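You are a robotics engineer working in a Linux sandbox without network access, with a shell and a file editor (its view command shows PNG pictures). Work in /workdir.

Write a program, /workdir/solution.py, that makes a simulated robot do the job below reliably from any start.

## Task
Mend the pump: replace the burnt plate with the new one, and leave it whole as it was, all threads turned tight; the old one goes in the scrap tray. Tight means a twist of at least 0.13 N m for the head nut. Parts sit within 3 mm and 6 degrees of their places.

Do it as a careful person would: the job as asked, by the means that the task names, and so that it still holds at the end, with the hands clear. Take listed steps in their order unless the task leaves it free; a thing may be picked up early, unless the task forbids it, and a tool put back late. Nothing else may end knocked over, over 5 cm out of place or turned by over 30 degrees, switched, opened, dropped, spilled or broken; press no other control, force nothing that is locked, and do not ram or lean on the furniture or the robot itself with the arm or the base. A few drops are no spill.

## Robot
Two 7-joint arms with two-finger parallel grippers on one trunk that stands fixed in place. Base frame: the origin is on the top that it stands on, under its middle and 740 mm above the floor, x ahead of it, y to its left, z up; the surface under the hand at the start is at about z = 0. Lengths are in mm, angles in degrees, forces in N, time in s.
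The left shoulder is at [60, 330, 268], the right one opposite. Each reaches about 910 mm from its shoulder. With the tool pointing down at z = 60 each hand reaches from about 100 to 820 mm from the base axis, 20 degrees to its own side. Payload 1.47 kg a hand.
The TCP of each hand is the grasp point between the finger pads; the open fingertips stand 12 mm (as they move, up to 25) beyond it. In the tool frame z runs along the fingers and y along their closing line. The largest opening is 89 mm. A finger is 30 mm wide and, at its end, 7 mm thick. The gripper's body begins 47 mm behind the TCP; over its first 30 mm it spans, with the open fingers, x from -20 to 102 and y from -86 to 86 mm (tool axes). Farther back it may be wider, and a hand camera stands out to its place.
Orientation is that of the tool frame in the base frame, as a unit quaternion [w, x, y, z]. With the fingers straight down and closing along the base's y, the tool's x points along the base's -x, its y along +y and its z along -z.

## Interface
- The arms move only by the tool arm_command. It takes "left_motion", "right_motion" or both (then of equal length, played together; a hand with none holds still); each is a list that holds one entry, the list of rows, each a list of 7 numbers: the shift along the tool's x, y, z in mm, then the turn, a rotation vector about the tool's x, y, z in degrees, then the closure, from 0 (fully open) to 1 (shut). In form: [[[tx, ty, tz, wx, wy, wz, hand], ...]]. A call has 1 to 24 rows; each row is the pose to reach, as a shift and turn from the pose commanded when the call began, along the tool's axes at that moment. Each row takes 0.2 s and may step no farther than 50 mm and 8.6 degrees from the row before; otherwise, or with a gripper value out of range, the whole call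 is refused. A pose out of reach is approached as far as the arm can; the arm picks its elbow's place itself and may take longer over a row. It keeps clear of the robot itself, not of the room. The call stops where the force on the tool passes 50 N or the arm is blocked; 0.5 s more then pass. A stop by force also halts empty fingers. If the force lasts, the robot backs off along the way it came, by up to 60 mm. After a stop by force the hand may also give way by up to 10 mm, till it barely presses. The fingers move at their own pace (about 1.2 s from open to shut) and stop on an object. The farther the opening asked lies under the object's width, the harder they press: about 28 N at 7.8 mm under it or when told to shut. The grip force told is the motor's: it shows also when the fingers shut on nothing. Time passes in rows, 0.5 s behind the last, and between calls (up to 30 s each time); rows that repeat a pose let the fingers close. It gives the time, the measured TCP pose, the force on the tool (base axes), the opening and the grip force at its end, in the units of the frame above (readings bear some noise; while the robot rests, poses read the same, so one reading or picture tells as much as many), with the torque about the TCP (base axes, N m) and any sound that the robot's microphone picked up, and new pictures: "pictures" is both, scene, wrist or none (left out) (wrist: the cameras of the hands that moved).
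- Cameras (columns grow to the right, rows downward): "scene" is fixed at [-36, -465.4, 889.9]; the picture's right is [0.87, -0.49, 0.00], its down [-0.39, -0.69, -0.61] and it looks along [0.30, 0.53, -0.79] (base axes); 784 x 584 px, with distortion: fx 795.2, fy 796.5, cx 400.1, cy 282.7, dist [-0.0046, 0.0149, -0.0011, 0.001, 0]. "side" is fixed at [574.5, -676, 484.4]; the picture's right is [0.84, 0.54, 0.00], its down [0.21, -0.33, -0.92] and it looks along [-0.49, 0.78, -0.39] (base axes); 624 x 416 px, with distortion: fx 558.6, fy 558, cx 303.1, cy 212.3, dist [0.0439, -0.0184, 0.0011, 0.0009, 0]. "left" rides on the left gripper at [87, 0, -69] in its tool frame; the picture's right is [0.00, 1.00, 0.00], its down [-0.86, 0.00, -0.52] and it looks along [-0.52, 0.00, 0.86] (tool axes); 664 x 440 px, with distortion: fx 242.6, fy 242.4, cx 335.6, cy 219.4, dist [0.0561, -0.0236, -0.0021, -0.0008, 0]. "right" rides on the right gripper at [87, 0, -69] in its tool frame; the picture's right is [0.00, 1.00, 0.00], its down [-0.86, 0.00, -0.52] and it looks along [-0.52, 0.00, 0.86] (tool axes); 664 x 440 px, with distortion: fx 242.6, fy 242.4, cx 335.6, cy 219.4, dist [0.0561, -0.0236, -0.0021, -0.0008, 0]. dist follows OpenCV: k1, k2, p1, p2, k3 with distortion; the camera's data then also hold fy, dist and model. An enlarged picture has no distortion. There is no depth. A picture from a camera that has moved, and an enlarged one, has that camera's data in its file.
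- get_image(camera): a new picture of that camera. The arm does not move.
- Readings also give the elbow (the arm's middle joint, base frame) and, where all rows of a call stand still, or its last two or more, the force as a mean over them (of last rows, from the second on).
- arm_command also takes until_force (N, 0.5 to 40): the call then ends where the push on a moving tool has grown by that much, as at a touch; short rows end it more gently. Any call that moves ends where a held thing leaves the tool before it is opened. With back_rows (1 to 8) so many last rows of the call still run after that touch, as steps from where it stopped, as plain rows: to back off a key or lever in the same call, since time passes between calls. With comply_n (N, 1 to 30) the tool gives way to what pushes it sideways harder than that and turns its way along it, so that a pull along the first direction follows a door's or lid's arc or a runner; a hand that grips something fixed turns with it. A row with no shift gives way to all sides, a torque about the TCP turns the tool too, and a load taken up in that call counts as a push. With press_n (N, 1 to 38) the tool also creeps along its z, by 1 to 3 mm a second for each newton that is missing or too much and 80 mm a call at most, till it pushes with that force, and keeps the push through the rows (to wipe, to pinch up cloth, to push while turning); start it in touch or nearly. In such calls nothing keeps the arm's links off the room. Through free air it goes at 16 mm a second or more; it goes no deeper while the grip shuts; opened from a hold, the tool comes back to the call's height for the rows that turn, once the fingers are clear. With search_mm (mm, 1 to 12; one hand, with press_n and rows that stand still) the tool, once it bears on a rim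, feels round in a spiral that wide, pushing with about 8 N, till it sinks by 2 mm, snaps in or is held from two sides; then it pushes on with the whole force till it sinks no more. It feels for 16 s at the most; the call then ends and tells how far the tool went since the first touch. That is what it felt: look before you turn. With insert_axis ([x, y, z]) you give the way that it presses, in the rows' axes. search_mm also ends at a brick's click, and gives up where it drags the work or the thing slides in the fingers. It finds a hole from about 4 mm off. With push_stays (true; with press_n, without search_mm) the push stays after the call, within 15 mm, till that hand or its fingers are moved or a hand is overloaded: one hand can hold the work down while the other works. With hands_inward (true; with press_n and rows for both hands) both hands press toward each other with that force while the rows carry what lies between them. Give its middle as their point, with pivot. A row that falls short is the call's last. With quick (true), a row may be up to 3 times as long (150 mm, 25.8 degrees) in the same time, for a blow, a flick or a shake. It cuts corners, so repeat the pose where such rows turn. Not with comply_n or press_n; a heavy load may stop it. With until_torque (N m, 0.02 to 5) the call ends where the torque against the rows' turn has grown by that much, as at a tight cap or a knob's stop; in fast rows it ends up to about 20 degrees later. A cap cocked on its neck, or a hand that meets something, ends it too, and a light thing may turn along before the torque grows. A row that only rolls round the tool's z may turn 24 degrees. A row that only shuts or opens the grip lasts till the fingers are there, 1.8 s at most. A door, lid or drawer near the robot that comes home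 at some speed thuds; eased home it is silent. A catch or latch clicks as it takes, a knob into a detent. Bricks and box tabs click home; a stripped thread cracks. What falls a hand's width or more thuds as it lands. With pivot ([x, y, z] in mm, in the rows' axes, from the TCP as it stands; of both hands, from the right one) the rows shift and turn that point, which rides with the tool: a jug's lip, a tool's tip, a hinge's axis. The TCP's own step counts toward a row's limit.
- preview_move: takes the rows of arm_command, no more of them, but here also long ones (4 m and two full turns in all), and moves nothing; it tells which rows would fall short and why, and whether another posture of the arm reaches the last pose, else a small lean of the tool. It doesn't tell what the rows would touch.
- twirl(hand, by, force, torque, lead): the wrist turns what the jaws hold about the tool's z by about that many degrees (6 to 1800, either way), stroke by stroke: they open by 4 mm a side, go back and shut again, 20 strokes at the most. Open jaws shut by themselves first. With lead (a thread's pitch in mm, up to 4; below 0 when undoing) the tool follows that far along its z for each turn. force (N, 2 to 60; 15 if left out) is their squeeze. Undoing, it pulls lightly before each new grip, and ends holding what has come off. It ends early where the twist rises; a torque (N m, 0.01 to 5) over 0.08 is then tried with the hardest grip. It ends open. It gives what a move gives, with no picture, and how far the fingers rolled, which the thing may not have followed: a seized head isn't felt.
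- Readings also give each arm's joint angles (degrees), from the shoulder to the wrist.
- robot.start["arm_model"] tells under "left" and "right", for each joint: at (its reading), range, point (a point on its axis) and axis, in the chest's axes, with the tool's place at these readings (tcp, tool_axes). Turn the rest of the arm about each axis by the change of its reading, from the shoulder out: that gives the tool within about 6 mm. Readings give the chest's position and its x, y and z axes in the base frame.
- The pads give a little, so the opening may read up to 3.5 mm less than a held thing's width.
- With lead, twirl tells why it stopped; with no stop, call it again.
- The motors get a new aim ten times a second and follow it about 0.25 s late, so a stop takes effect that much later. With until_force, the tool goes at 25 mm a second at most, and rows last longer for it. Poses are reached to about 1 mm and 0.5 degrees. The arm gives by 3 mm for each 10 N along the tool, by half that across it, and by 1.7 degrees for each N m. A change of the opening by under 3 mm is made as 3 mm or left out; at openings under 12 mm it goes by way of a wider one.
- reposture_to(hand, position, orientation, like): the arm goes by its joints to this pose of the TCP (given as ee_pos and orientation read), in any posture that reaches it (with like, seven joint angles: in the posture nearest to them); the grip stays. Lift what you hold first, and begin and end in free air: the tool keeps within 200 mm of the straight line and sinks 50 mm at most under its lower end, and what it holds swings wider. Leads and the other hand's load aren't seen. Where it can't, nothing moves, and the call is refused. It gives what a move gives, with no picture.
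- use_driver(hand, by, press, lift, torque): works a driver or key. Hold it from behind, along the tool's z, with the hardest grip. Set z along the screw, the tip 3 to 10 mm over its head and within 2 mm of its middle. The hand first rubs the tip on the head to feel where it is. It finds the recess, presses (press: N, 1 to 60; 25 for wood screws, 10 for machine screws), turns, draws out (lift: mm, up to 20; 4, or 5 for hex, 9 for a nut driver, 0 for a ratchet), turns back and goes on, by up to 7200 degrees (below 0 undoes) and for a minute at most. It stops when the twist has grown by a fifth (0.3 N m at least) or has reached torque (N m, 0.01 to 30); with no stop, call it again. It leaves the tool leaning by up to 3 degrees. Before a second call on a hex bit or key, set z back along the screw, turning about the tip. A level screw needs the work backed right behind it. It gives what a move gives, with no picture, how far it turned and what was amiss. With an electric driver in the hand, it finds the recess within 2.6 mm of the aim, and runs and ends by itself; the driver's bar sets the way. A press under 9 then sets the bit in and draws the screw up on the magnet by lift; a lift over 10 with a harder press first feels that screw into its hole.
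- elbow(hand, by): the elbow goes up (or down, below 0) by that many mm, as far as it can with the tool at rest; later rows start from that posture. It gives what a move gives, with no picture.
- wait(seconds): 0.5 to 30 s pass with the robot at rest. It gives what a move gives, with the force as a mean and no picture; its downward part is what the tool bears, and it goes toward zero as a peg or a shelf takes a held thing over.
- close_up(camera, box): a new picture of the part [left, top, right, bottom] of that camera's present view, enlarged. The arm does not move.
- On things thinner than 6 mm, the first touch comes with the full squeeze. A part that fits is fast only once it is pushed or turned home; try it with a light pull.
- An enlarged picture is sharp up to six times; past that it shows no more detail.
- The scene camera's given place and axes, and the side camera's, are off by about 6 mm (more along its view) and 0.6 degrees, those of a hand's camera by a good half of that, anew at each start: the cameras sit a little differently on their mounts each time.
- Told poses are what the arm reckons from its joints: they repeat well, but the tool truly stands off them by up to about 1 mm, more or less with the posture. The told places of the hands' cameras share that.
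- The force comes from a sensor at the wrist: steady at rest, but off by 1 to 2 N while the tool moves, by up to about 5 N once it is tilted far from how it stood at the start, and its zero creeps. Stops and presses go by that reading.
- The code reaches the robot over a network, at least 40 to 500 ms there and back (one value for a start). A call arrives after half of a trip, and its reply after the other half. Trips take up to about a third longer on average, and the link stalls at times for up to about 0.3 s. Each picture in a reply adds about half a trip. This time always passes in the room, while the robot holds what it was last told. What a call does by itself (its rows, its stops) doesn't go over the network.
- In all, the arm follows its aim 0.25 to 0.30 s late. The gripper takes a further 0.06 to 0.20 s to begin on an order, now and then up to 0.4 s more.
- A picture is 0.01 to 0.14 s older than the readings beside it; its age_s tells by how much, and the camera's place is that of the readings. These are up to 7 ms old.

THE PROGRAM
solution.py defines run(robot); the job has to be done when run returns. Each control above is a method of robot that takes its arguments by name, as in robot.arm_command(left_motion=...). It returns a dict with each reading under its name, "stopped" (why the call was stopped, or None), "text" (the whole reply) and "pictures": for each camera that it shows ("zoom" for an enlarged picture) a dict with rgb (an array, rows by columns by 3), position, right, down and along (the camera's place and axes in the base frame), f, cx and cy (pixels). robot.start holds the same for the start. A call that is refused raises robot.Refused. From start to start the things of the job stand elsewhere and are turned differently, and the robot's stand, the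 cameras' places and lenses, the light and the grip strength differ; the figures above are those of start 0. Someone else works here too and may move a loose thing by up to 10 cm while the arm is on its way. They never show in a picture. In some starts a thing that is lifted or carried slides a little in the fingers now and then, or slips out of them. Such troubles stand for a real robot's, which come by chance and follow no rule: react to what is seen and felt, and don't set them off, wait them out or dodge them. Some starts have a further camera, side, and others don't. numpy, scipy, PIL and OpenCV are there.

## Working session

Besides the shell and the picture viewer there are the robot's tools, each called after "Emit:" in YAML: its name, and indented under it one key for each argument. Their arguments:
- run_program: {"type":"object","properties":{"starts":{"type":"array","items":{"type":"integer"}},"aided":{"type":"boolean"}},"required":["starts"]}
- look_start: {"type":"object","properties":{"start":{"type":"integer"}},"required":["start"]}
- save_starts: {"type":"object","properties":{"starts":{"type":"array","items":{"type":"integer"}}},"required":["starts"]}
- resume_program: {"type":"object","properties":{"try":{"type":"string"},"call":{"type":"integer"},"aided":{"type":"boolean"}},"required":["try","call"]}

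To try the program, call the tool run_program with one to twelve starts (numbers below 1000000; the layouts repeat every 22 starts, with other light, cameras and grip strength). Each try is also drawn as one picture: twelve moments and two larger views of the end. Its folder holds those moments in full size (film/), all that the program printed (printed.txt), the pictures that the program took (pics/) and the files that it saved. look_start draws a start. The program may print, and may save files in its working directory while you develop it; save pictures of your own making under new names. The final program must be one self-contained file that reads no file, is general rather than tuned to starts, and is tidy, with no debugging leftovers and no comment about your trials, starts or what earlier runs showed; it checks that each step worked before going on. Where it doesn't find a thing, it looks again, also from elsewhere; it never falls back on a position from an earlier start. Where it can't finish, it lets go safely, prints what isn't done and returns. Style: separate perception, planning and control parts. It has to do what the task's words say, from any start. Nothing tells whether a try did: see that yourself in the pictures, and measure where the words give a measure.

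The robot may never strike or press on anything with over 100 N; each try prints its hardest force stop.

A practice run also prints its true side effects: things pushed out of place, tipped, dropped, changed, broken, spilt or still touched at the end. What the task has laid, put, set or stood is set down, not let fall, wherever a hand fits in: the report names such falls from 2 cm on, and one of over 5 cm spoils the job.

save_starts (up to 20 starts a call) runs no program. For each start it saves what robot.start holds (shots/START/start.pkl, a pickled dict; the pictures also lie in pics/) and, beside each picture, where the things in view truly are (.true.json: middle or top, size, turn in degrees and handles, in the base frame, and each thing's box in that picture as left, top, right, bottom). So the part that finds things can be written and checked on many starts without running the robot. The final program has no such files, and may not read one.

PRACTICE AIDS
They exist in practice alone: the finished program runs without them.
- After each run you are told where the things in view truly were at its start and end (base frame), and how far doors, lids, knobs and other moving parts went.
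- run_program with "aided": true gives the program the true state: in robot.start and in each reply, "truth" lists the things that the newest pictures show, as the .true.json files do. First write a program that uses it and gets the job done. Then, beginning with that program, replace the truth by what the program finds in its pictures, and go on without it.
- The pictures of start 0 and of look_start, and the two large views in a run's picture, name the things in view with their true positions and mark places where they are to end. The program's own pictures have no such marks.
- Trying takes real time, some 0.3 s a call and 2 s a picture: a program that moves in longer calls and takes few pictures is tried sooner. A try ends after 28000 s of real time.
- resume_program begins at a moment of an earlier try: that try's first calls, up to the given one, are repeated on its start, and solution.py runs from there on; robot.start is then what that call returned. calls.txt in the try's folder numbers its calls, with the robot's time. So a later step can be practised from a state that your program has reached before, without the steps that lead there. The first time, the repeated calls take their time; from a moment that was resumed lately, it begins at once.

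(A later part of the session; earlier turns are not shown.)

```bash
cd /workdir; cat src/2_perception.py
```

```text
# ======================================================================================================
# Perception
# ======================================================================================================

LIKENESS = 0.12       # the least score of a search that counts as a find
NUT_LIKENESS = 0.3    # the same for a nut's sketch
AGREEMENT = 0.5       # the share of a thing's edges that must be seen where its pose puts them


def colour_mask(rgb, colour):
    hue, saturation, value = cv2.split(cv2.cvtColor(np.float32(rgb) / 255, cv2.COLOR_RGB2HSV))
    hue = wrap(hue)
    if colour == 'red':
        return (hue > -25) & (hue < 12) & (saturation > 0.35)
    if colour == 'orange':
        return (hue > 5) & (hue < 27) & (saturation > 0.5)
    if colour == 'bore':
        return ((hue > 0) & (hue < 60) & (saturation > 0.5)) | (value < 0.2)
    if colour == 'brass':
        return (hue > 22) & (hue < 66) & (saturation > 0.2)
    if colour == 'blue':
        return (hue > -165) & (hue < -110) & (saturation > 0.2)
    if colour == 'grey':
        return (saturation < 0.3) & (value > 0.3)
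    return value < 0.42


class View:
    """A picture from a hand's camera, with the camera's pose and the state of that hand."""

    def __init__(self, picture, tool, opening, mounting, load=None):
        self.rgb = np.float32(picture['rgb'])
        self.tool, self.opening = tool, opening
        self.mounting = mounting      # the camera's offset from its told pose; shared by all its views
        self.focal = np.array([picture['f'], picture.get('fy', picture['f'])])
        self.centre = np.array([picture['cx'], picture['cy']])
        self.size = np.array(self.rgb.shape[1::-1])
        self.distortion = np.array(picture.get('dist', np.zeros(5)))
        self.told = frame(picture['position'])
        axes = np.column_stack([picture['right'], picture['down'], picture['along']])
        self.told[:3, :3] = Rotation.from_matrix(axes).as_matrix()
        self.covered = None if load is None else self.silhouette(load)

    def camera(self, change=0.0):
        return self.told @ step_pose(self.mounting + change)

    def project(self, points, change=0.0):
        """The pixels of points; those outside the lens's field get pixels far outside the picture."""
        local = transform(np.linalg.inv(self.camera(change)), points)
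        depth = np.maximum(local[..., 2], 1e-3)
        x, y = local[..., 0] / depth, local[..., 1] / depth
        field_limit = 1.15 * np.sum((np.maximum(self.centre, self.size - self.centre) / self.focal) ** 2)
        r2 = np.minimum(x * x + y * y, field_limit)
        k1, k2, p1, p2, k3 = self.distortion
        gain = 1 + r2 * (k1 + r2 * (k2 + r2 * k3))
        bent = np.stack([x * gain + 2 * p1 * x * y + p2 * (r2 + 2 * x * x),
                         y * gain + p1 * (r2 + 2 * y * y) + 2 * p2 * x * y], -1)
        return np.clip(bent * self.focal + self.centre, -1e4, 1e4)

    def point_at(self, pixel, height):
        """Where the line of sight through a pixel of an enlarged picture reaches a height."""
        camera = self.camera()
        sight = camera[:3, :3] @ np.r_[(pixel - self.centre) / self.focal, 1.0]
        return camera[:3, 3] + sight * (height - camera[2, 3]) / sight[2]

    def shows(self, points):
        """Which points lie inside the picture and are hidden neither by a finger nor by the load."""
        pixels = self.project(points)
        inside = np.all((pixels > 2) & (pixels < self.size - 3), -1)
        to_tool = np.linalg.inv(self.tool)
        eye = transform(to_tool, self.camera()[:3, 3])
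        ray = transform(to_tool, points) - eye
        edge = FINGER_HALF_WIDTH + 2
        past_jaw = (self.opening / 2 - 0.5 - eye[1] * np.sign(ray[..., 1])) / (np.abs(ray[..., 1]) + 1e-6)
        share = np.maximum(past_jaw, (eye[0] - edge) / np.maximum(-ray[..., 0], 1e-6))
        entry = eye + share[..., None] * ray
        hidden = (share < 1) & (entry[..., 0] > -edge) & (entry[..., 2] < fingertip_reach(self.opening) + 2)
        if self.covered is not None:
            column, row = np.clip(pixels, 0, self.size - 1).astype(int).T
            hidden |= self.covered[row, column].T > 0
        return inside & ~hidden

    def silhouette(self, points):
        """A mask of the pixels within the outline of points."""
        hull = cv2.convexHull(np.int32(np.rint(self.project(points))))
        return cv2.fillConvexPoly(np.zeros(self.rgb.shape[:2], np.uint8), hull, 1)

    def box_round(self, points):
        """The part of the picture that holds the points, as left, top, right, bottom."""
        pixels = self.project(points)
        first = np.clip(pixels.min(0), 0, self.size - 40)
        return [int(value) for value in (*first, *np.clip(pixels.max(0), first + 40, self.size))]

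    def pixel_size(self, point):
        """About how many mm a pixel spans at a point."""
        return max(transform(np.linalg.inv(self.camera()), point)[2], 50.0) / self.focal[0]

    def sample(self, image, points):
        pixels = np.float32(self.project(points))
        return cv2.remap(image, pixels[..., 0], pixels[..., 1], cv2.INTER_LINEAR,
                         borderMode=cv2.BORDER_REPLICATE)

    def smoothed(self, point, blur):
        """The picture, blurred by so many mm at a point."""
        return cv2.GaussianBlur(self.rgb, (0, 0), max(0.5, blur / self.pixel_size(point)))


def contrast_scale(rgb):
    """Brightness on a scale where like steps mean like contrast, in dark parts as in light ones."""
    return np.log(rgb + 20.0)


def edge_directions(rgb):
    """Per pixel the direction of the edge there as a doubled angle; its length nears 1 at a clear edge."""
    gx, gy = (cv2.Sobel(contrast_scale(rgb), -1, *order, scale=1 / 8) for order in ((1, 0), (0, 1)))
    xx, yy, xy = (gx * gx).sum(2), (gy * gy).sum(2), (gx * gy).sum(2)
    return np.dstack([xx - yy, 2 * xy]) / (xx + yy + 0.07 ** 2)[..., None]


def search(views, shape, around, reach, yaws, cell):
    """Slides a shape's edges and colours over the views, in the plane of the pose `around`.

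    It tries shifts up to reach (x, y) and the given turns, and returns the best pose with its score from 0 to 1.
    """
    border = math.ceil((np.linalg.norm(shape.edges[:, :2], axis=1).max() + 2) / cell)
    steps = np.ceil(np.divide(reach, cell)).astype(int)
    xs, ys = (np.arange(-n - border, n + border + 1) * cell for n in steps)
    plane = np.dstack([*np.meshgrid(xs, ys), np.zeros((len(ys), len(xs)))])
    images = [view.smoothed(around[:3, 3], 0.4 * cell) for view in views]

    def top_view(z, feature):
        points = transform(around, plane + [0, 0, z])
        seen = [view.shows(points)[..., None] for view in views]
        maps = [feature(view.sample(image, points)) for view, image in zip(views, images)]
        return np.float32(sum(m * s for m, s in zip(maps, seen)) / np.maximum(sum(seen), 1))

    def correlate(image, points, weights):
        kernel = np.zeros((2 * border + 1, 2 * border + 1, weights.shape[1]), np.float32)
        column, row = (np.rint(points[:, :2] / cell).astype(int) + border).T
        np.add.at(kernel, (row, column), weights)
        return cv2.matchTemplate(image, kernel, cv2.TM_CCORR)

    edges = shape.edges[shape.edges[:, 5] != NEAR_SIDE]
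    layers = {z: top_view(z, edge_directions) for z in np.unique(edges[:, 2])}
    colours = {name: top_view(points[0, 2], lambda rgb, name=name: colour_mask(rgb, name)[..., None])
               for name, points in shape.patches.items()}
    shifts = plane[border:-border, border:-border]
    best_pose, best_score = around, 0.0
    for yaw in yaws:
        turn = frame(yaw=yaw)
        score = np.zeros(shifts.shape[:2], np.float32)
        for z, image in layers.items():
            rows = edges[edges[:, 2] == z]
            angle = 2 * (np.arctan2(rows[:, 4], rows[:, 3]) + math.radians(yaw))
            score += correlate(image, transform(turn, rows[:, :3]), np.c_[np.cos(angle), np.sin(angle)])
        score /= len(edges)
        for name, image in colours.items():
            points = shape.patches[name]
            share = correlate(image, transform(turn, points), np.ones((len(points), 1))) / len(points)
            score *= np.clip(share / 0.7, 0.02, 1.0)
        peak = np.unravel_index(score.argmax(), score.shape)
        if score[peak] > best_score:
            best_pose, best_score = around @ frame(shifts[peak], yaw), float(score[peak])
    return best_pose, best_score


def measure_edges(view, shape, pose, window):
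    """Looks for a shape's edges up to `window` mm to either side of where a pose puts them.

    Returns the edge points in view, the pixels found for them, the vectors that turn a pixel error into
    mm across the edge, and whether each edge is a clear one.
    """
    points = transform(pose, shape.edges[:, :3])
    normals = shape.edges[:, 3:5] @ pose[:3, :2].T
    sight = view.camera()[:3, 3] - points
    facing = np.sum(normals * sight, 1) / np.linalg.norm(sight, axis=1)
    side = shape.edges[:, 5]
    keep = view.shows(points) & ((side == ANY_SIDE) | (side * facing > np.where(side == FAR_SIDE, 0.0, 0.1)))
    if not keep.any():
        return np.zeros((0, 3)), np.zeros((0, 2)), np.zeros((0, 2)), np.zeros(0, bool)
    points, normals = points[keep], normals[keep]
    tangents = np.cross(pose[:3, 2], normals)
    offsets = np.linspace(-1.0, 1.0, 41) * window
    probes = points[:, None] + offsets[:, None] * normals[:, None]
    image = contrast_scale(view.smoothed(points.mean(0), 0.15))
    profiles = sum(view.sample(image, probes + along * tangents[:, None]) for along in (-0.4, 0.0, 0.4)) / 3
    slope = np.linalg.norm(np.gradient(profiles, offsets, axis=1), axis=2)
    peak = (slope * np.exp(-0.7 * (offsets / window) ** 2)).argmax(1)
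    rows = np.arange(len(points))
    blur = max(0.3, view.pixel_size(points.mean(0)))
    clear = (slope[rows, peak] * blur > 0.025) & (np.abs(offsets[peak]) < 0.9 * window)
    pixels = view.project(points)
    across = (view.project(points + 0.1 * tangents) - pixels)[:, ::-1] * [1, -1]
    across /= np.sum(across * (view.project(points + normals) - pixels), 1)[:, None]
    return shape.edges[keep, :3], view.project(probes[rows, peak]), across, clear


def refine(view, shape, start, slack, prior=None):
    """Fits a shape's pose to its edges in a view; returns the pose and the share of edges that agree.

    slack says how far each of the pose's six freedoms is expected to differ from prior.
    """
    prior = start if prior is None else prior
    state, stiffness = step_between(prior, start), np.array(slack, float) ** -2

    def errors(step):
        return np.sum((view.project(transform(prior @ step_pose(step), points)) - pixels) * across, 1)

    for window in (2.0, 1.5, 1.0, 0.7, 1.5):
        points, pixels, across, clear = measure_edges(view, shape, prior @ step_pose(state), window)
        if clear.sum() < 20:
            return start, 0.0
        for _ in range(3):
            error = errors(state)
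            jacobian = np.column_stack([(errors(state + 0.01 * unit) - error) / 0.01 for unit in np.eye(6)])
            weight = clear / (1 + (error / (0.15 * window)) ** 2) * 1500 / len(error)
            normal = jacobian.T @ (weight[:, None] * jacobian) + np.diag(stiffness)
            state -= np.linalg.solve(normal, jacobian.T @ (weight * error) + stiffness * state)
    return prior @ step_pose(state), float(np.mean(clear & (np.abs(errors(state)) < 0.4)))


def turns(shape, span, step):
    """The turns to try, within span to either side; a round top needs none."""
    return [0.0] if shape is NUT else np.arange(-span, span + 0.1, step)


def find_resting(view, shape, expected, depth_doubt, least_score=0.0):
    """Finds a thing that stands upright near the expected pose, in a close view.

    depth_doubt says how much higher or lower it may seem to be. Returns the pose, or None.
    """
    lifts = np.arange(-(depth_doubt // 3), depth_doubt // 3 + 1) * 3.0
    cell = 0.5 if shape is NUT else 1.0
    start, score = max((search([view], shape, raised(expected, lift), (20, 20), turns(shape, 8, 2), cell)
                        for lift in lifts), key=lambda result: result[1])
    pose, agreement = refine(view, shape, start, (5, 5, 1.5, 0.5, 0.5, 0.01 if shape is NUT else 3))
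    return pose if agreement > AGREEMENT and score >= least_score else None


def settle(view, shape, pose, height):
    """Slides a pose along the line of sight till it stands upright at a known height."""
    top = transform(pose, [0.0, 0.0, shape.edges[:, 2].mean()])
    sight = top - view.camera()[:3, 3]
    position = top + sight * (height + shape.edges[:, 2].mean() - top[2]) / sight[2]
    return frame((*position[:2], height), yaw_of(pose))


def find_leaning(view, shape, rough):
    """Finds a flat part that has an edge on the top and leans on something. Returns the pose, or None."""
    def grounded(pose):
        sight = transform(pose, (0.0, 0.0, shape.edges[:, 2].mean())) - view.camera()[:3, 3]
        return frame(-sight * shape.lowest(pose) / sight[2]) @ pose

    tilts = [frame(yaw=way, pitch=angle) @ frame(yaw=-way) for angle, way in product((10, 22), range(0, 360, 45))]
    found = sorted((search([view], shape, grounded(upright(rough) @ tilt), (18, 18), turns(shape, 9, 3), 1.0)
                    for tilt in [np.eye(4), *tilts]), key=lambda result: -result[1])
    slack = (5, 5, 3, 5, 5, 3)
    pose, agreement = max((refine(view, shape, grounded(refine(view, shape, grounded(start), slack)[0]), slack)
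                           for start, _ in found[:4]), key=lambda result: result[1])
    return grounded(pose) if agreement > AGREEMENT + 0.1 and leans(pose) else None


def find_held(view, shape, expected):
    """Finds a part that sits between the jaws about at the expected pose. Returns the pose, or None."""
    grip = frame((0.0, 0.0, shape.tip_height + 4))
    cell = 0.5 if shape is NUT else 0.8
    guesses = [expected @ grip @ frame((0, 0, lift), pitch=pitch) @ np.linalg.inv(grip)
               for lift in np.arange(2.5, shape.tip_height - shape.height, -2.5)
               for pitch in ((0, -8, 8, -16, 16) if shape is NUT else (0, -4, 4, -8, 8))]
    found = sorted((search([view], shape, guess, (14, 3), [0.0], cell) for guess in guesses),
                   key=lambda result: -result[1])
    slack = (8, 1, 4, 0.5, 3, 0.01) if shape is NUT else (8, 2, 6, 1, 5, 1)
    pose, agreement = max((refine(view, shape, start, slack, expected) for start, _ in found[:3]),
                          key=lambda result: result[1])
    return pose if agreement > AGREEMENT else None


def tints(view):
    """Per pixel how much redder than green and how much greener than blue it is, and how bright."""
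    red, green, blue = cv2.split(np.log(cv2.GaussianBlur(view.rgb, (0, 0), 1.0) + 5))
    return red - green, green - blue, green


def brass_specks(view, known):
    """The pixels of the nut-sized specks of brass, except those at the known points; the clearest first."""
    redness, yellowness, _ = tints(view)
    extra_red, extra_yellow = redness - np.median(redness), yellowness - np.median(yellowness)
    brass = np.clip(extra_yellow - 2 * extra_red, 0.0, 0.6) * (redness > -0.05) * (extra_yellow > 0)
    size = 6.5 / view.pixel_size(view.point_at(view.size / 2, 0.0))
    specks = cv2.GaussianBlur(brass, (0, 0), size) - cv2.GaussianBlur(brass, (0, 0), 3 * size)
    peaks = np.argwhere((specks == cv2.dilate(specks, round_kernel(2.5 * size))) & (specks > 0.02))
    pixels = peaks[np.argsort(-specks[tuple(peaks.T)]), ::-1]
    return [pixel for pixel in pixels
            if all(math.dist(pixel, view.project(point)) * view.pixel_size(point) > 13.0 for point in known)]


def sketch_nut(view, pose):
    """A picture of a nut at a pose, with a shade of its own for each part of it."""
    eye_height = transform(np.linalg.inv(pose), view.camera()[:3, 3])[2]
    if eye_height < 0.0:
        layers = [NUT_HEXAGON, NUT_FLANGE, circle(10.5, 0.0), circle(5.75, 0.0)]
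    else:
        layers = [NUT_FLANGE, NUT_HEXAGON] + [circle(8.22, 15.0), circle(5.75, 15.0)] * int(eye_height > 15.0)
    sketch = np.zeros_like(view.rgb)
    for rank, points in enumerate(layers):
        sketch[view.silhouette(transform(pose, points)) > 0] = 40.0 * 2 ** rank - 20.0
    return sketch


def match_nut(view, expected):
    """Finds a nut that rests in any attitude near the expected pose. Returns the score, its shape and its pose."""
    middle = transform(expected, (0.0, 0.0, 9.0))
    scale, reach = view.pixel_size(middle) / 0.35, 35

    def edges(rgb):
        small = cv2.resize(rgb, None, fx=scale, fy=scale, interpolation=cv2.INTER_AREA)
        return edge_directions(cv2.GaussianBlur(small, (0, 0), 0.8))

    seen = cv2.copyMakeBorder(edges(view.rgb), reach, reach, reach, reach, cv2.BORDER_CONSTANT)
    brass, matches = np.float32(colour_mask(view.rgb, 'brass')), []
    for shape, yaw, attitude in NUT_ATTITUDES:
        pose = expected @ frame(yaw=yaw)
        sketch = edges(sketch_nut(view, pose @ attitude))
        _, overlap, _, peak = cv2.minMaxLoc(cv2.matchTemplate(seen, sketch, cv2.TM_CCORR))
        pose = frame(view.point_at(view.project(middle) + np.subtract(peak, reach) / scale, middle[2]) - middle) @ pose
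        wall = transform(pose @ attitude, [circle(7.2, 1.0), circle(7.2, 14.0)])
        share = np.mean(view.sample(brass, wall) * view.shows(wall))
        matches.append((overlap / (np.sum(sketch ** 2) + 1.0) * np.clip((share - 0.55) / 0.3, 0.0, 1.0), shape, pose))
    return max(matches, key=lambda match: match[0])


def calibrate(views, sightings):
    """Corrects a camera's mounting so that its sightings of the pump, from several sides, agree.

    Returns the pump's pose.
    """
    corners = np.c_[STUDS, np.full(len(STUDS), NUT_SEAT + NUT.height)]
    pixels = [view.project(transform(pose, corners)) for view, pose in zip(views, sightings)]
    sizes = [view.pixel_size(transform(pose, corners).mean(0)) for view, pose in zip(views, sightings)]

    def errors(state):
        points = transform(frame((*state[:2], 0.0), state[2]), corners)
        misfit = [(view.project(points, state[3:]) - seen).ravel() * size / 0.3
                  for view, seen, size in zip(views, pixels, sizes)]
        return np.concatenate(misfit + [state[3:6] / 5.0, state[6:] / 0.5])

    state = least_squares(errors, np.r_[sightings[0][:2, 3], yaw_of(sightings[0]), np.zeros(6)]).x
    views[0].mounting += state[3:]
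    return frame((*state[:2], 0.0), state[2])


def calibrate_depth(view, sighting, height):
    """Corrects a camera's mounting along its view, by a thing that rests at a known height."""
    view.mounting[2] += (height - sighting[2, 3]) / view.camera()[2, 2]


MAP_CELL = 5.0
MAP_X, MAP_Y = np.arange(-150.0, 651.0, MAP_CELL), np.arange(-900.0, 901.0, MAP_CELL)
MAP_POINTS = np.dstack([*np.meshgrid(MAP_X, MAP_Y, indexing='ij'), np.zeros((len(MAP_X), len(MAP_Y)))])
LOWEST_CLUTTER, TALLEST_CLUTTER = 60.0, 280.0


def map_cells(points):
    """The indices into a map for points."""
    cells = np.rint((points[..., :2] - [MAP_X[0], MAP_Y[0]]) / MAP_CELL).astype(int)
    return np.clip(cells[..., 0], 0, len(MAP_X) - 1), np.clip(cells[..., 1], 0, len(MAP_Y) - 1)


def map_disc(centre, radius):
    return np.linalg.norm(MAP_POINTS[..., :2] - centre, axis=2) <= radius


def round_kernel(radius):
    return cv2.getStructuringElement(cv2.MORPH_ELLIPSE, (2 * round(radius) + 1,) * 2)


def bare_top_masks(views):
    """For each view of one camera, the pixels that have the colour of the top between the arms."""
    colours = [np.dstack([redness - 0.3 * yellowness, yellowness, brightness])
               for redness, yellowness, brightness in map(tints, views)]
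    points = lattice((120, 400), (-330, 330), (0, 0), 15.0)[None]
    usual = np.median(np.vstack([view.sample(colour, points)[view.shows(points)]
                                 for view, colour in zip(views, colours)]), 0)
    return [np.uint8(np.all((colour - usual > [-0.09, -0.17, -0.9]) & (colour - usual < [0.09, 0.3, 0.75]), 2))
            for colour in colours]


def thing_heights(things, margin, points=MAP_POINTS):
    """How high the things, taken wider by a margin, stand at the points."""
    heights = np.zeros(points.shape[:-1], np.float32)
    for thing in things:
        local = np.abs(transform(np.linalg.inv(upright(thing.pose)), points))
        for x, y, height in thing.shape.blocks:
            inside = np.all([(local[..., axis] <= high + margin) & (local[..., axis] >= (low and low - margin))
                             for axis, (low, high) in enumerate((x, y))], 0)
            heights[inside] = np.maximum(heights[inside], thing.pose[2, 3] + height)
    return heights


def clutter_heights(views_by_camera, things):
    """A map of how high all that is not one of the things may stand. Lines of sight to the top carve it."""
    heights = np.full(MAP_POINTS.shape[:2], TALLEST_CLUTTER, np.float32)
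    for views in views_by_camera:
        for view, mask in zip(views, bare_top_masks(views)):
            for thing in things:
                mask |= cv2.dilate(view.silhouette(transform(thing.pose, thing.shape.outline)), round_kernel(7))
            mask = cv2.morphologyEx(mask, cv2.MORPH_OPEN, round_kernel(7))
            for level in np.arange(0.0, TALLEST_CLUTTER, 20.0):
                points = MAP_POINTS + [0.0, 0.0, level]
                heights[view.shows(points) & (view.sample(mask, points) > 0) & (heights > level)] = level
    for centre in [MAST[0][0], *BASES.values()]:
        heights[map_disc(centre, 100.0)] = 0.0
    heights = cv2.morphologyEx(heights, cv2.MORPH_OPEN, round_kernel(1))
    heights = cv2.morphologyEx(heights, cv2.MORPH_CLOSE, round_kernel(4))
    return np.where(heights > 0, np.maximum(heights, LOWEST_CLUTTER), heights)
```

```bash
cd /workdir; cat src/3_planning.py
```

```text
# ======================================================================================================
# Planning
# ======================================================================================================

GAP_LEVEL = 10.0      # the spacing of the heights at which gaps are tabulated
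RELAY_COST = 9.0      # of setting a part down on the way and gripping it anew
DRAG_COST = 4.0
OTHER_HAND_COST = 3.0
TIGHT_PLACE_COST = 25.0
FAILURE_COST = 6.0    # of a pose at which a try has gone wrong
MOST_TWIST = 150.0
TIPPING_PITCH = 30.0  # a tumbled nut is taken up with this pitch to one side and let go with it to the other
REST_ANGLE = 120.0
FARTHEST_X = 540.0    # the hands go no farther ahead, for the bench ends at a wall with a sill
FEELING_STEPS = [(0.0, 0.0)] + [(radius * math.cos(angle), radius * math.sin(angle))
                                for radius, angle in product((1.1, 2.2), np.radians(range(0, 360, 60)))]


def tool_pose(position, heading, pitch=0.0):
    """The pose of a tool that points down, with its camera toward the heading."""
    return frame(position, heading, pitch) @ POINTING_DOWN


def other_side(side):
    return 'left' if side == 'right' else 'right'


def azimuth(side, position):
    return math.degrees(math.atan2(position[1] - BASES[side][1], position[0] - BASES[side][0]))


def twist_of(side, tool):
    """How far a tool is turned from facing away from its arm's base."""
    return wrap(yaw_of(tool) - azimuth(side, tool[:3, 3]))


def pitch_of(tool):
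    return -math.degrees(math.asin(tool[2, 0]))


def twisted(side, position, twist):
    return tool_pose(position, azimuth(side, position) + twist)


def around_base(side, angle, radius):
    """The point at an angle from straight ahead, counted to the arm's own side."""
    return BASES[side] + radius * np.array([math.cos(math.radians(angle)), OUTWARD[side] * math.sin(math.radians(angle))])


def rest_pose(side):
    """Where an idle hand waits: high up and out to its own side."""
    return twisted(side, (*around_base(side, REST_ANGLE, 380.0), 420.0), 0.0)


def within_reach(side, position, nearest, farthest):
    """The point nearest to a position, in front of the robot or beside it, within two distances from an arm's base."""
    position = np.clip(position[:2], (-200.0, -660.0), (FARTHEST_X - 140.0, 660.0))
    angle = np.clip(OUTWARD[side] * azimuth(side, position), -60.0, REST_ANGLE)
    return around_base(side, angle, np.clip(math.dist(position, BASES[side]), nearest, farthest))


def easy_pose(side, tool):
    """A pose not far from a tool's at which the arm is neither folded nor stretched."""
    return twisted(side, (*within_reach(side, tool[:3, 3], 300.0, 300.0), max(tool[2, 3], 260.0)), 0.0)


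def lookouts(side, pose, loaded):
    """Places on the top round a pose, each with the tool's pose for a look at it; a load is kept out of the view."""
    for x, y, twist in ((0, 0, 0), (0, 0, 90), (0, 0, -90), (0, 200, 0), (0, -200, 0), (-150, 0, 0), (170, 0, 0),
                        (0, 420, 0), (0, -420, 0)):
        place = np.array([pose[0, 3] + x, pose[1, 3] + y, 0.0])
        lookout = twisted(side, (*within_reach(side, place, 260.0, 520.0), 330.0), twist)
        yield place, lookout @ frame((-90.0 * loaded, 0.0, 0.0))


def reach_cost(side, tool):
    """Grows as an arm has to stretch or to fold for a pose, or comes near the other arm's shoulder."""
    wrist = tool[:3, 3] - WRIST_LENGTH * tool[:3, 2]
    span = math.hypot(math.dist(wrist[:2], BASES[side]) - WRIST_OFFSET, wrist[2] - SHOULDER_HEIGHT)
    if not 115.0 < span < 625.0:
        return math.inf
    room = math.dist(wrist[:2], around_base(other_side(side), 0.0, 38.0))
    return max(0.0, span - 560.0) / 15 + max(0.0, 150.0 - span) / 10 + (max(0.0, 165.0 - room) / 10) ** 2


def grip_at(shape, spot, heading, pitch):
    """The tool's pose in a part's frame, with the middle of the fingertips over a spot."""
    height = shape.tip_height + FINGER_HALF_WIDTH * abs(math.sin(math.radians(pitch)))
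    return tool_pose((*spot, height), heading, pitch) @ frame((0.0, 0.0, -fingertip_reach(shape.width)))


def grip_on(shape, yaw=0.0, pitch=0.0, offset=0.0):
    """A grip across a part's middle. A pitched finger meets it with its lower corner."""
    return frame(yaw=yaw) @ grip_at(shape, (offset - 0.3 * pitch, 0.0), 0.0, pitch)


def tipping_grip(shape):
    """The grip on a tumbled nut with which it is tipped over."""
    return grip_on(shape, pitch=-TIPPING_PITCH)


def nut_grip_cost(shape, grip):
    """Grows as the pads cover less of a nut, or meet it askew or across its corners."""
    x, _, z = transform(np.linalg.inv(grip), (0.0, 0.0, 12.0))
    cover = min(FINGER_HALF_WIDTH - abs(x), fingertip_reach(shape.width) - z)
    skew = abs(wrap(yaw_of(grip), 90.0 if shape is LYING_NUT else 60.0))
    return max(0.0, 5.0 - cover) + skew / 10 if cover > 0.5 else math.inf


@lru_cache
def grips(shape):
    """The ways to grip a part for lifting, each with its cost, the cheapest first."""
    pitches = (0, 6, -6, 12, -12, 20, -20, 30, -30)
    offsets = [share * shape.play for share in (-1.0, -0.5, 0.0, 0.5, 1.0)]
    options = [(grip_on(shape, yaw, pitch, offset), abs(pitch) / 4 + abs(offset) / 5)
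               for yaw, pitch, offset in product(np.arange(0.0, 360.0, shape.period), pitches, offsets)]
    if shape in NUT_SHAPES:
        options = [(grip, cost + nut_grip_cost(shape, grip)) for grip, cost in options]
    if shape in TUMBLED_NUTS:
        options.append((tipping_grip(shape), 2.0))
    return sorted((option for option in options if math.isfinite(option[1])), key=lambda option: option[1])


def for_pressing(shape):
    """A shape as it is for fingertips that are set on top of it, to either side of a bore."""
    return replace(shape, width=6.0, tip_height=shape.blocks[0][2])


def presses(shape):
    """The ways to set the fingertips, with their lowest edge, on a nut or a lug: the cost, the bore and the grip."""
    bores = np.zeros((1, 2)) if shape in NUT_SHAPES else STUDS
    return [(abs(pitch) / 20, bore,
             frame((*bore, 0.0), heading) @ grip_at(for_pressing(shape), (-14.0 * np.sign(pitch), 0.0), 0.0, pitch))
            for bore, heading, pitch in product(bores, range(0, 360, 20), (0, 12, 20, 30, -12, -20))]


def ways(side, start, end):
    """Tracks between two points as functions of the share gone: bowed forward, or round the arm's base."""
    def bowed(bow):
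        return lambda share: start + share * (end - start) + [bow * math.sin(math.pi * share), 0.0, 0.0]

    def circling(bow):
        first, last = (np.array([OUTWARD[side] * azimuth(side, point), math.dist(point[:2], BASES[side]), point[2]])
                       for point in (start, end))

        def track(share):
            angle, radius, height = first + share * (last - first)
            return np.r_[around_base(side, angle, radius + bow * math.sin(math.pi * share)), height]
        return track

    return [bowed(bow) for bow in (0.0, 40.0, 80.0, 130.0)] + [circling(bow) for bow in (0.0, -100.0, 60.0)]


def cheapest(options):
    """Of (cost, choice) pairs the one that costs least; (inf, None) if none is possible."""
    return min([(math.inf, None), *options], key=lambda option: option[0])


class Space:
    """The room that one hand has between the clutter, the things and the robot itself.

    The hand may come close to the hosts, since its grips are made for working on them, and to all that is no
    higher than the floor on which it works.
    """

    def __init__(self, side, clutter, things, hosts=(), floor=0.0, failures=()):
        self.side, self.failures = side, failures
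        self.things = [thing for thing in things if thing not in hosts]
        self.fixtures = np.where(MAP_POINTS[..., 0] > FARTHEST_X, 600.0, clutter)
        for centre, radius, top in MAST + [(base, 58.0, 600.0) for base in BASES.values()]:
            self.fixtures[map_disc(centre, radius)] = top
        obstacles = np.maximum(self.fixtures, thing_heights(self.things, 2.0))
        obstacles[obstacles < floor + 1.0] = 0.0
        self.cover = cv2.dilate(np.maximum(clutter, thing_heights(things, 2.0)), round_kernel(3))
        self.gaps = np.stack([cv2.distanceTransform(np.uint8(obstacles <= level), cv2.DIST_L2, 5) * MAP_CELL
                              for level in np.arange(0.0, 400.0, GAP_LEVEL)])

    def gap(self, points):
        """How far the points, along their last axis but one, stay aside of whatever is as high as they."""
        levels = np.clip((points[..., 2] - 4) // GAP_LEVEL, 0, len(self.gaps) - 1).astype(int)
        return self.gaps[(levels, *map_cells(points))].min(-1)

    def lift_needed(self, points):
        """How far the points have to rise to pass over all that is under them."""
        return max(0.0, float(np.max(self.cover[map_cells(points)] + 20.0 - points[:, 2])))

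    def just_clears(self, points):
        """Whether points that are too near something for the map to tell do in fact keep off it."""
        return (np.all(points[:, 2] > self.fixtures[map_cells(points)])
                and np.all(points[:, 2] > thing_heights(self.things, 1.5, points) + 1.0))

    def strain(self, tool, body):
        """The cost of a pose for the arm's reach and for the closeness of the body's points to anything."""
        points = transform(tool, body)
        gap = self.gap(points)
        if gap > MAP_CELL:
            return reach_cost(self.side, tool) + (max(0.0, 30.0 - gap) / 10) ** 2
        return reach_cost(self.side, tool) + TIGHT_PLACE_COST if self.just_clears(points) else math.inf

    def mishaps(self, tool):
        """The cost of the tries that have gone wrong near this pose; those with the same attitude weigh most."""
        return sum(FAILURE_COST * (1.0 if np.abs(tool - failed)[:3, :3].max() < 0.15 else 0.3)
                   for failed in self.failures if distance(tool, failed) < 40.0)

    def hover(self, shape, pose, grip):
        """The pose over a grip from which the part is seen whole and to which it is lifted clear."""
        points = np.vstack([transform(pose, shape.underside), transform(pose @ grip, gripper_points(shape.opening))])
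        return raised(pose @ grip, max(55.0, 1.45 * shape.radius, self.lift_needed(points)))

    def cost(self, shape, pose, grip):
        """Of taking up or setting down a part at a pose with a grip."""
        tool = pose @ grip
        twist = abs(twist_of(self.side, tool))
        if twist > MOST_TWIST or math.isinf(reach_cost(self.side, tool)):
            return math.inf
        cost = (twist / 100) ** 2 + self.strain(tool, gripper_points(shape.opening)) + self.mishaps(tool)
        return cost if math.isinf(cost) else cost + reach_cost(self.side, self.hover(shape, pose, grip)) / 2

    def route(self, start, twist, goal, body):
        """Poses that lead the body over all things and round the robot to goal."""
        turn = twist_of(self.side, goal) - twist
        options = []
        for track in ways(self.side, start[:3, 3], goal[:3, 3]):
            outline = np.array([track(share) for share in np.linspace(0.0, 1.0, 21)])
            if np.abs(np.diff([azimuth(self.side, point) for point in outline])).max() > 90.0:
                continue
            length = np.linalg.norm(np.diff(outline[:, :2], axis=0), axis=1).sum()
            poses = [tool_pose(track(share), azimuth(self.side, track(share)) + twist + share * turn,
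                               pitch_of(start) + share * (pitch_of(goal) - pitch_of(start)))
                     for share in np.linspace(0.0, 1.0, math.ceil(max(length / 20, abs(turn) / 7, 1)) + 1)]
            needed = np.array([pose[2, 3] + self.lift_needed(transform(pose, body)) for pose in poses])
            needed[1:-1] = np.max([needed[:-2], needed[1:-1], needed[2:]], 0)
            heights = np.minimum(np.maximum.accumulate(needed), np.maximum.accumulate(needed[::-1])[::-1])
            poses = [raised(pose, height - pose[2, 3]) for pose, height in zip(poses, heights)]
            strain = sum(min(self.strain(pose, body), 40.0) for pose in poses)
            options.append((length / 60 + heights.max() / 100 + strain / 4, poses))
        return cheapest(options)[1] + [goal]


@dataclass
class Site:
    """Where a part is or may go."""
    poses: list                   # each with its cost
    hosts: list = ()
    sides: tuple = ('left', 'right')
    admits: Callable = lambda grip: True
    floor: float = 0.0


class Planner:
    """Keeps what is known of the work place, and chooses hands, grips and places."""

    def __init__(self):
        self.clutter = np.full(MAP_POINTS.shape[:2], TALLEST_CLUTTER, np.float32)
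        self.things = []
        self.pump = None
        self.main_side = None
        self.failures = {side: [] for side in BASES}      # the tool poses at which a try went wrong

    def others(self, thing):
        return [other for other in self.things if other is not thing]

    def space(self, side, without=None, hosts=(), floor=0.0):
        return Space(side, self.clutter, self.others(without), hosts, floor, self.failures[side])

    def level_under(self, thing, pose):
        """The height at which a thing would rest at a place."""
        return float(np.median(thing_heights(self.others(thing), 0.0, transform(pose, thing.shape.underside))))

    def resting_places(self, nut, view, pixel):
        """Where a nut that is seen at a pixel may rest: on the top, or on a thing that the line of sight meets."""
        heights, places = thing_heights(self.others(nut), -4.0), []
        for level in np.unique(heights):
            point = view.point_at(pixel, level + 8.0)
            if level in (0.0, heights[map_cells(point)]) and self.clutter[map_cells(point)] == 0:
                places.append(frame((*point[:2], level), azimuth(self.main_side, point)))
        return places

    def choose_main_side(self):
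        """Gives the work on the pump to the arm that is the more at ease over all four nuts."""
        def worst(side):
            space = Space(side, np.zeros_like(self.clutter), [])
            return max(min(space.cost(NUT, self.pump.pose @ frame((*stud, NUT_SEAT)), grip_on(NUT, yaw))
                           for yaw in range(0, 360, 30)) for stud in STUDS)
        self.main_side = min(BASES, key=worst)

    def nut_grip(self, nut):
        """The grip for turning a nut on its stud. Near its own base the arm has room only if the hand leans out."""
        return grip_on(NUT, pitch=12.0 * (math.dist(nut.seat[:2, 3], BASES[self.main_side]) < 190.0))

    def on_nut(self, nut, twist):
        """The tool's pose for gripping a nut on its stud with a twist."""
        position = nut.pose[:3, 3] if nut.fitted else nut.seat[:3, 3]
        return frame(position, azimuth(self.main_side, position) + twist) @ self.nut_grip(nut)

    def pump_site(self, part, poses):
        pitch, play = (pitch_of(self.nut_grip(part)), 3.0) if part.shape is NUT else (0.0, 13.0)
        return Site([(pose, 0.0) for pose in poses], [thing for thing in self.things if thing.fitted],
                    (self.main_side,), lambda grip: abs(pitch_of(grip) - pitch) < play)

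    def site_of(self, part):
        if part.fitted:
            return self.pump_site(part, [part.pose])
        return Site([(part.pose, 0.0)], floor=part.shape.lowest(part.pose))

    def seat_site(self, part):
        """A nut goes on in any turn and a plate either way round; the rest goes back as it was."""
        yaws = range(0, 360, 30) if part.shape is NUT else (0, 180) if part.shape is NEW_PLATE else (0,)
        return self.pump_site(part, [part.seat @ frame(yaw=yaw) for yaw in yaws])

    def tray_site(self, part, tray):
        poses = []
        for x, y, yaw, flip in product((0, 12, -12), (0, 10, -10), (0, 12, -12, 90), (0, 180)):
            pose = frame((x, y, TRAY_FLOOR), yaw + flip)
            margin = np.min(TRAY_INSIDE - np.abs(transform(pose, part.shape.underside)[:, :2]))
            if margin > 5.0:
                poses.append((tray.pose @ pose, max(0.0, 18.0 - margin) / 5))
        return Site(poses, [tray])

    def tipping_site(self, nut):
        """Free spots on which a tumbled nut is let down so tilted that it falls on to a full quarter turn."""
        grip, spots = tipping_grip(nut.shape), lattice((200, 400), (-640, 640), (0, 0), 40.0)
        tipped = grip_on(nut.shape, pitch=TIPPING_PITCH) @ np.linalg.inv(grip)
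        gaps = self.space(self.main_side, nut).gap(spots[:, None])
        costs = np.linalg.norm(spots - self.pump.pose[:3, 3], axis=1) / 150 + np.maximum(90.0 - gaps, 0.0) / 10
        return Site([(frame(spots[index], yaw) @ tipped, costs[index] - costs.min())
                     for index, yaw in product(np.argsort(costs)[:12], range(0, 360, 30))],
                    admits=lambda other: np.allclose(other, grip))

    def rater(self, side, part, site):
        """A function that gives, for a grip, the lowest cost at a site and the part's pose for it."""
        space = self.space(side, part, site.hosts, site.floor)
        return lambda grip: cheapest((extra + space.cost(part.shape, pose, grip), pose) for pose, extra
                                     in (site.poses if side in site.sides and site.admits(grip) else ()))

    def grasp(self, part, goal):
        """The cost of taking a part up for a goal, and the side and grip. No goal means to set it aside."""
        best = cheapest([])
        source = self.site_of(part)
        relay = goal and RELAY_COST + self.fresh_cost(part, goal)
        for side in source.sides:
            at_source, at_goal = self.rater(side, part, source), goal and self.rater(side, part, goal)
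            for grip, cost in grips(part.shape):
                if cost >= best[0]:
                    break
                cost += at_source(grip)[0] + OTHER_HAND_COST * (side != self.main_side)
                if goal and cost < best[0]:
                    cost += min(at_goal(grip)[0], relay)
                best = cheapest([best, (cost, (side, grip))])
        return best

    def onward_grips(self, part, goal):
        """The best grips that bring a part to a goal, as cost, side and grip."""
        options = []
        for side in goal.sides:
            rate = self.rater(side, part, goal)
            options += [(cost + rate(grip)[0] + OTHER_HAND_COST * (side != self.main_side), side, grip)
                        for grip, cost in grips(part.shape)]
        return sorted((option for option in options if math.isfinite(option[0])), key=lambda option: option[0])[:12]

    def fresh_cost(self, part, goal):
        return min((option[0] for option in self.onward_grips(part, goal)), default=math.inf)

    def placing(self, side, part, grip, goal):
        """The pose at the goal to which a held part is best brought without a new grip, or None."""
        cost, pose = self.rater(side, part, goal)(grip)
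        return pose if cost < RELAY_COST + self.fresh_cost(part, goal) else None

    def onward_rater(self, part, goal):
        """A function that gives the cost of taking a part on to a goal from a pose on the top."""
        spaces = {side: self.space(side, part) for side in BASES}
        onward = self.onward_grips(part, goal) if goal else []
        if onward:
            onward += [(onward[0][0] + RELAY_COST, self.main_side, grip) for grip, _ in grips(part.shape)[:4]]
        return lambda pose: min((cost + spaces[side].cost(part.shape, pose, grip) for cost, side, grip in onward),
                                default=0.0)

    def crossing_costs(self, part, spots):
        """For each spot, what it costs that a large part would be carried over another between there and the pump."""
        costs = np.zeros(len(spots))
        here = spots[:, :2] - self.pump.pose[:2, 3]
        for thing in self.things:
            if thing is not part and not thing.fitted and not {thing.shape, part.shape} <= set(NUT_SHAPES):
                there = thing.pose[:2, 3] - self.pump.pose[:2, 3]
                aside = np.abs(here @ [there[1], -there[0]]) / np.maximum(np.linalg.norm(here, axis=1), math.hypot(*there))
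                costs += (here @ there > 0) * np.maximum(110.0 - aside, 0.0) / 40
        return costs

    def parking(self, side, part, grip, goal):
        """A free spot for a held part: near the pump, not far to go, in front of the robot and handy for the next step."""
        space, onward = self.space(side, part), self.onward_rater(part, goal)
        spots = lattice((-300, 300), (-420, 420), (0, 0), 15.0) + self.pump.pose[:3, 3]
        costs = np.abs(np.linalg.norm(spots - self.pump.pose[:3, 3], axis=1) - 180.0) / 70
        costs += np.linalg.norm(spots[:, :2] - part.pose[:2, 3], axis=1) / 120
        costs += np.maximum(160 - spots[:, 0], 0) / 30 + self.crossing_costs(part, spots)
        options = []
        for yaw in range(0, 360, 30):
            gaps = space.gap(spots[:, None] + transform(frame(yaw=yaw), part.shape.underside))
            totals = costs + (np.maximum(35 - gaps, 0) / 8) ** 2
            options += [(cost, spot, yaw) for cost, spot in zip(totals[gaps > 15], spots[gaps > 15])]
        best = cheapest([])
        for cost, spot, yaw in sorted(options, key=lambda option: option[0]):
            if cost >= best[0]:
                break
            pose = frame(spot, yaw)
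            cost += space.cost(part.shape, pose, grip)
            if cost < best[0]:
                best = cheapest([best, (cost + onward(pose), pose)])
        return best[1]

    def drag_paths(self, part, goal, space):
        """Slightly curved ways along which a part may slide over the top, each with its cost; the cheapest first."""
        onward, start, options = self.onward_rater(part, goal), laid_flat(part.pose), []
        for length, direction in product((50, 80, 110, 140, 180, 220), range(0, 360, 15)):
            shares, turn = np.linspace(0.0, 1.0, length // 10 + 1), frame(yaw=direction)
            cost = length / 80 + onward(frame(transform(turn, (length, 0.0, 0.0))) @ start)
            for bow in (0.0, 0.07, -0.07, 0.15, -0.15):
                shifts = transform(turn, length * np.c_[shares, bow * np.sin(np.pi * shares), 0 * shares])
                gaps = space.gap(shifts[:, None, None] + transform(start, part.shape.underside)[:, None])
                crowding = np.maximum(9.0 - gaps, 0.0).sum(1) / 10
                options.append((cost + 3 * abs(bow) + crowding.max() - crowding[0] + crowding[-1],
                                [frame(shift) @ start for shift in shifts]))
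        return sorted(options, key=lambda option: option[0])

    def drag(self, part, goal):
        """The cost of dragging a part out of a tight place on the top, and the press on it and the part's path."""
        best = cheapest([])
        if part.shape.lowest(part.pose) > 1.0:
            return best
        space, shape = self.space(self.main_side, part), for_pressing(part.shape)
        options = sorted(((cost + space.cost(shape, part.pose, press) + transform(part.pose, (*bore, 0.0))[2] / 4,
                           bore, press) for cost, bore, press in presses(part.shape)),
                         key=lambda option: option[0])[:30]
        for (path_cost, path), (press_cost, bore, press) in product(self.drag_paths(part, goal, space), options):
            way = np.linalg.solve(path[0], path[-1])[:2, 3]
            pushing = 1.0 - way @ bore / np.linalg.norm(way) / np.linalg.norm(STUDS[0])
            cost = DRAG_COST + path_cost + press_cost + pushing
            if cost < best[0] and abs(twist_of(self.main_side, path[-1] @ press)) < MOST_TWIST:
                strain = max(space.strain(pose @ press, gripper_points(shape.opening)) for pose in path[1:])
                best = cheapest([best, (cost + strain / 2, (press, path))])
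        return best

    def sweep(self, nut):
        """The range of twist through which the hand is to turn a nut on its stud."""
        space = self.space(self.main_side, nut, self.pump_site(nut, []).hosts)
        most = 60 if pitch_of(self.nut_grip(nut)) else 120
        tools = {twist: self.on_nut(nut, twist) for twist in range(-most, most + 1, 10)}
        costs = {twist: min(space.strain(tool, gripper_points(NUT.opening)), 1000.0) + space.mishaps(tool)
                 for twist, tool in tools.items()}
        return cheapest((max(costs[twist] for twist in range(low, low + span + 1, 10))
                         + abs(low + span / 2) / 50 - span / 30, (low, low + span))
                        for span in (240, 180, 120, 60) for low in range(-most, most + 1 - span, 10))[1]
```

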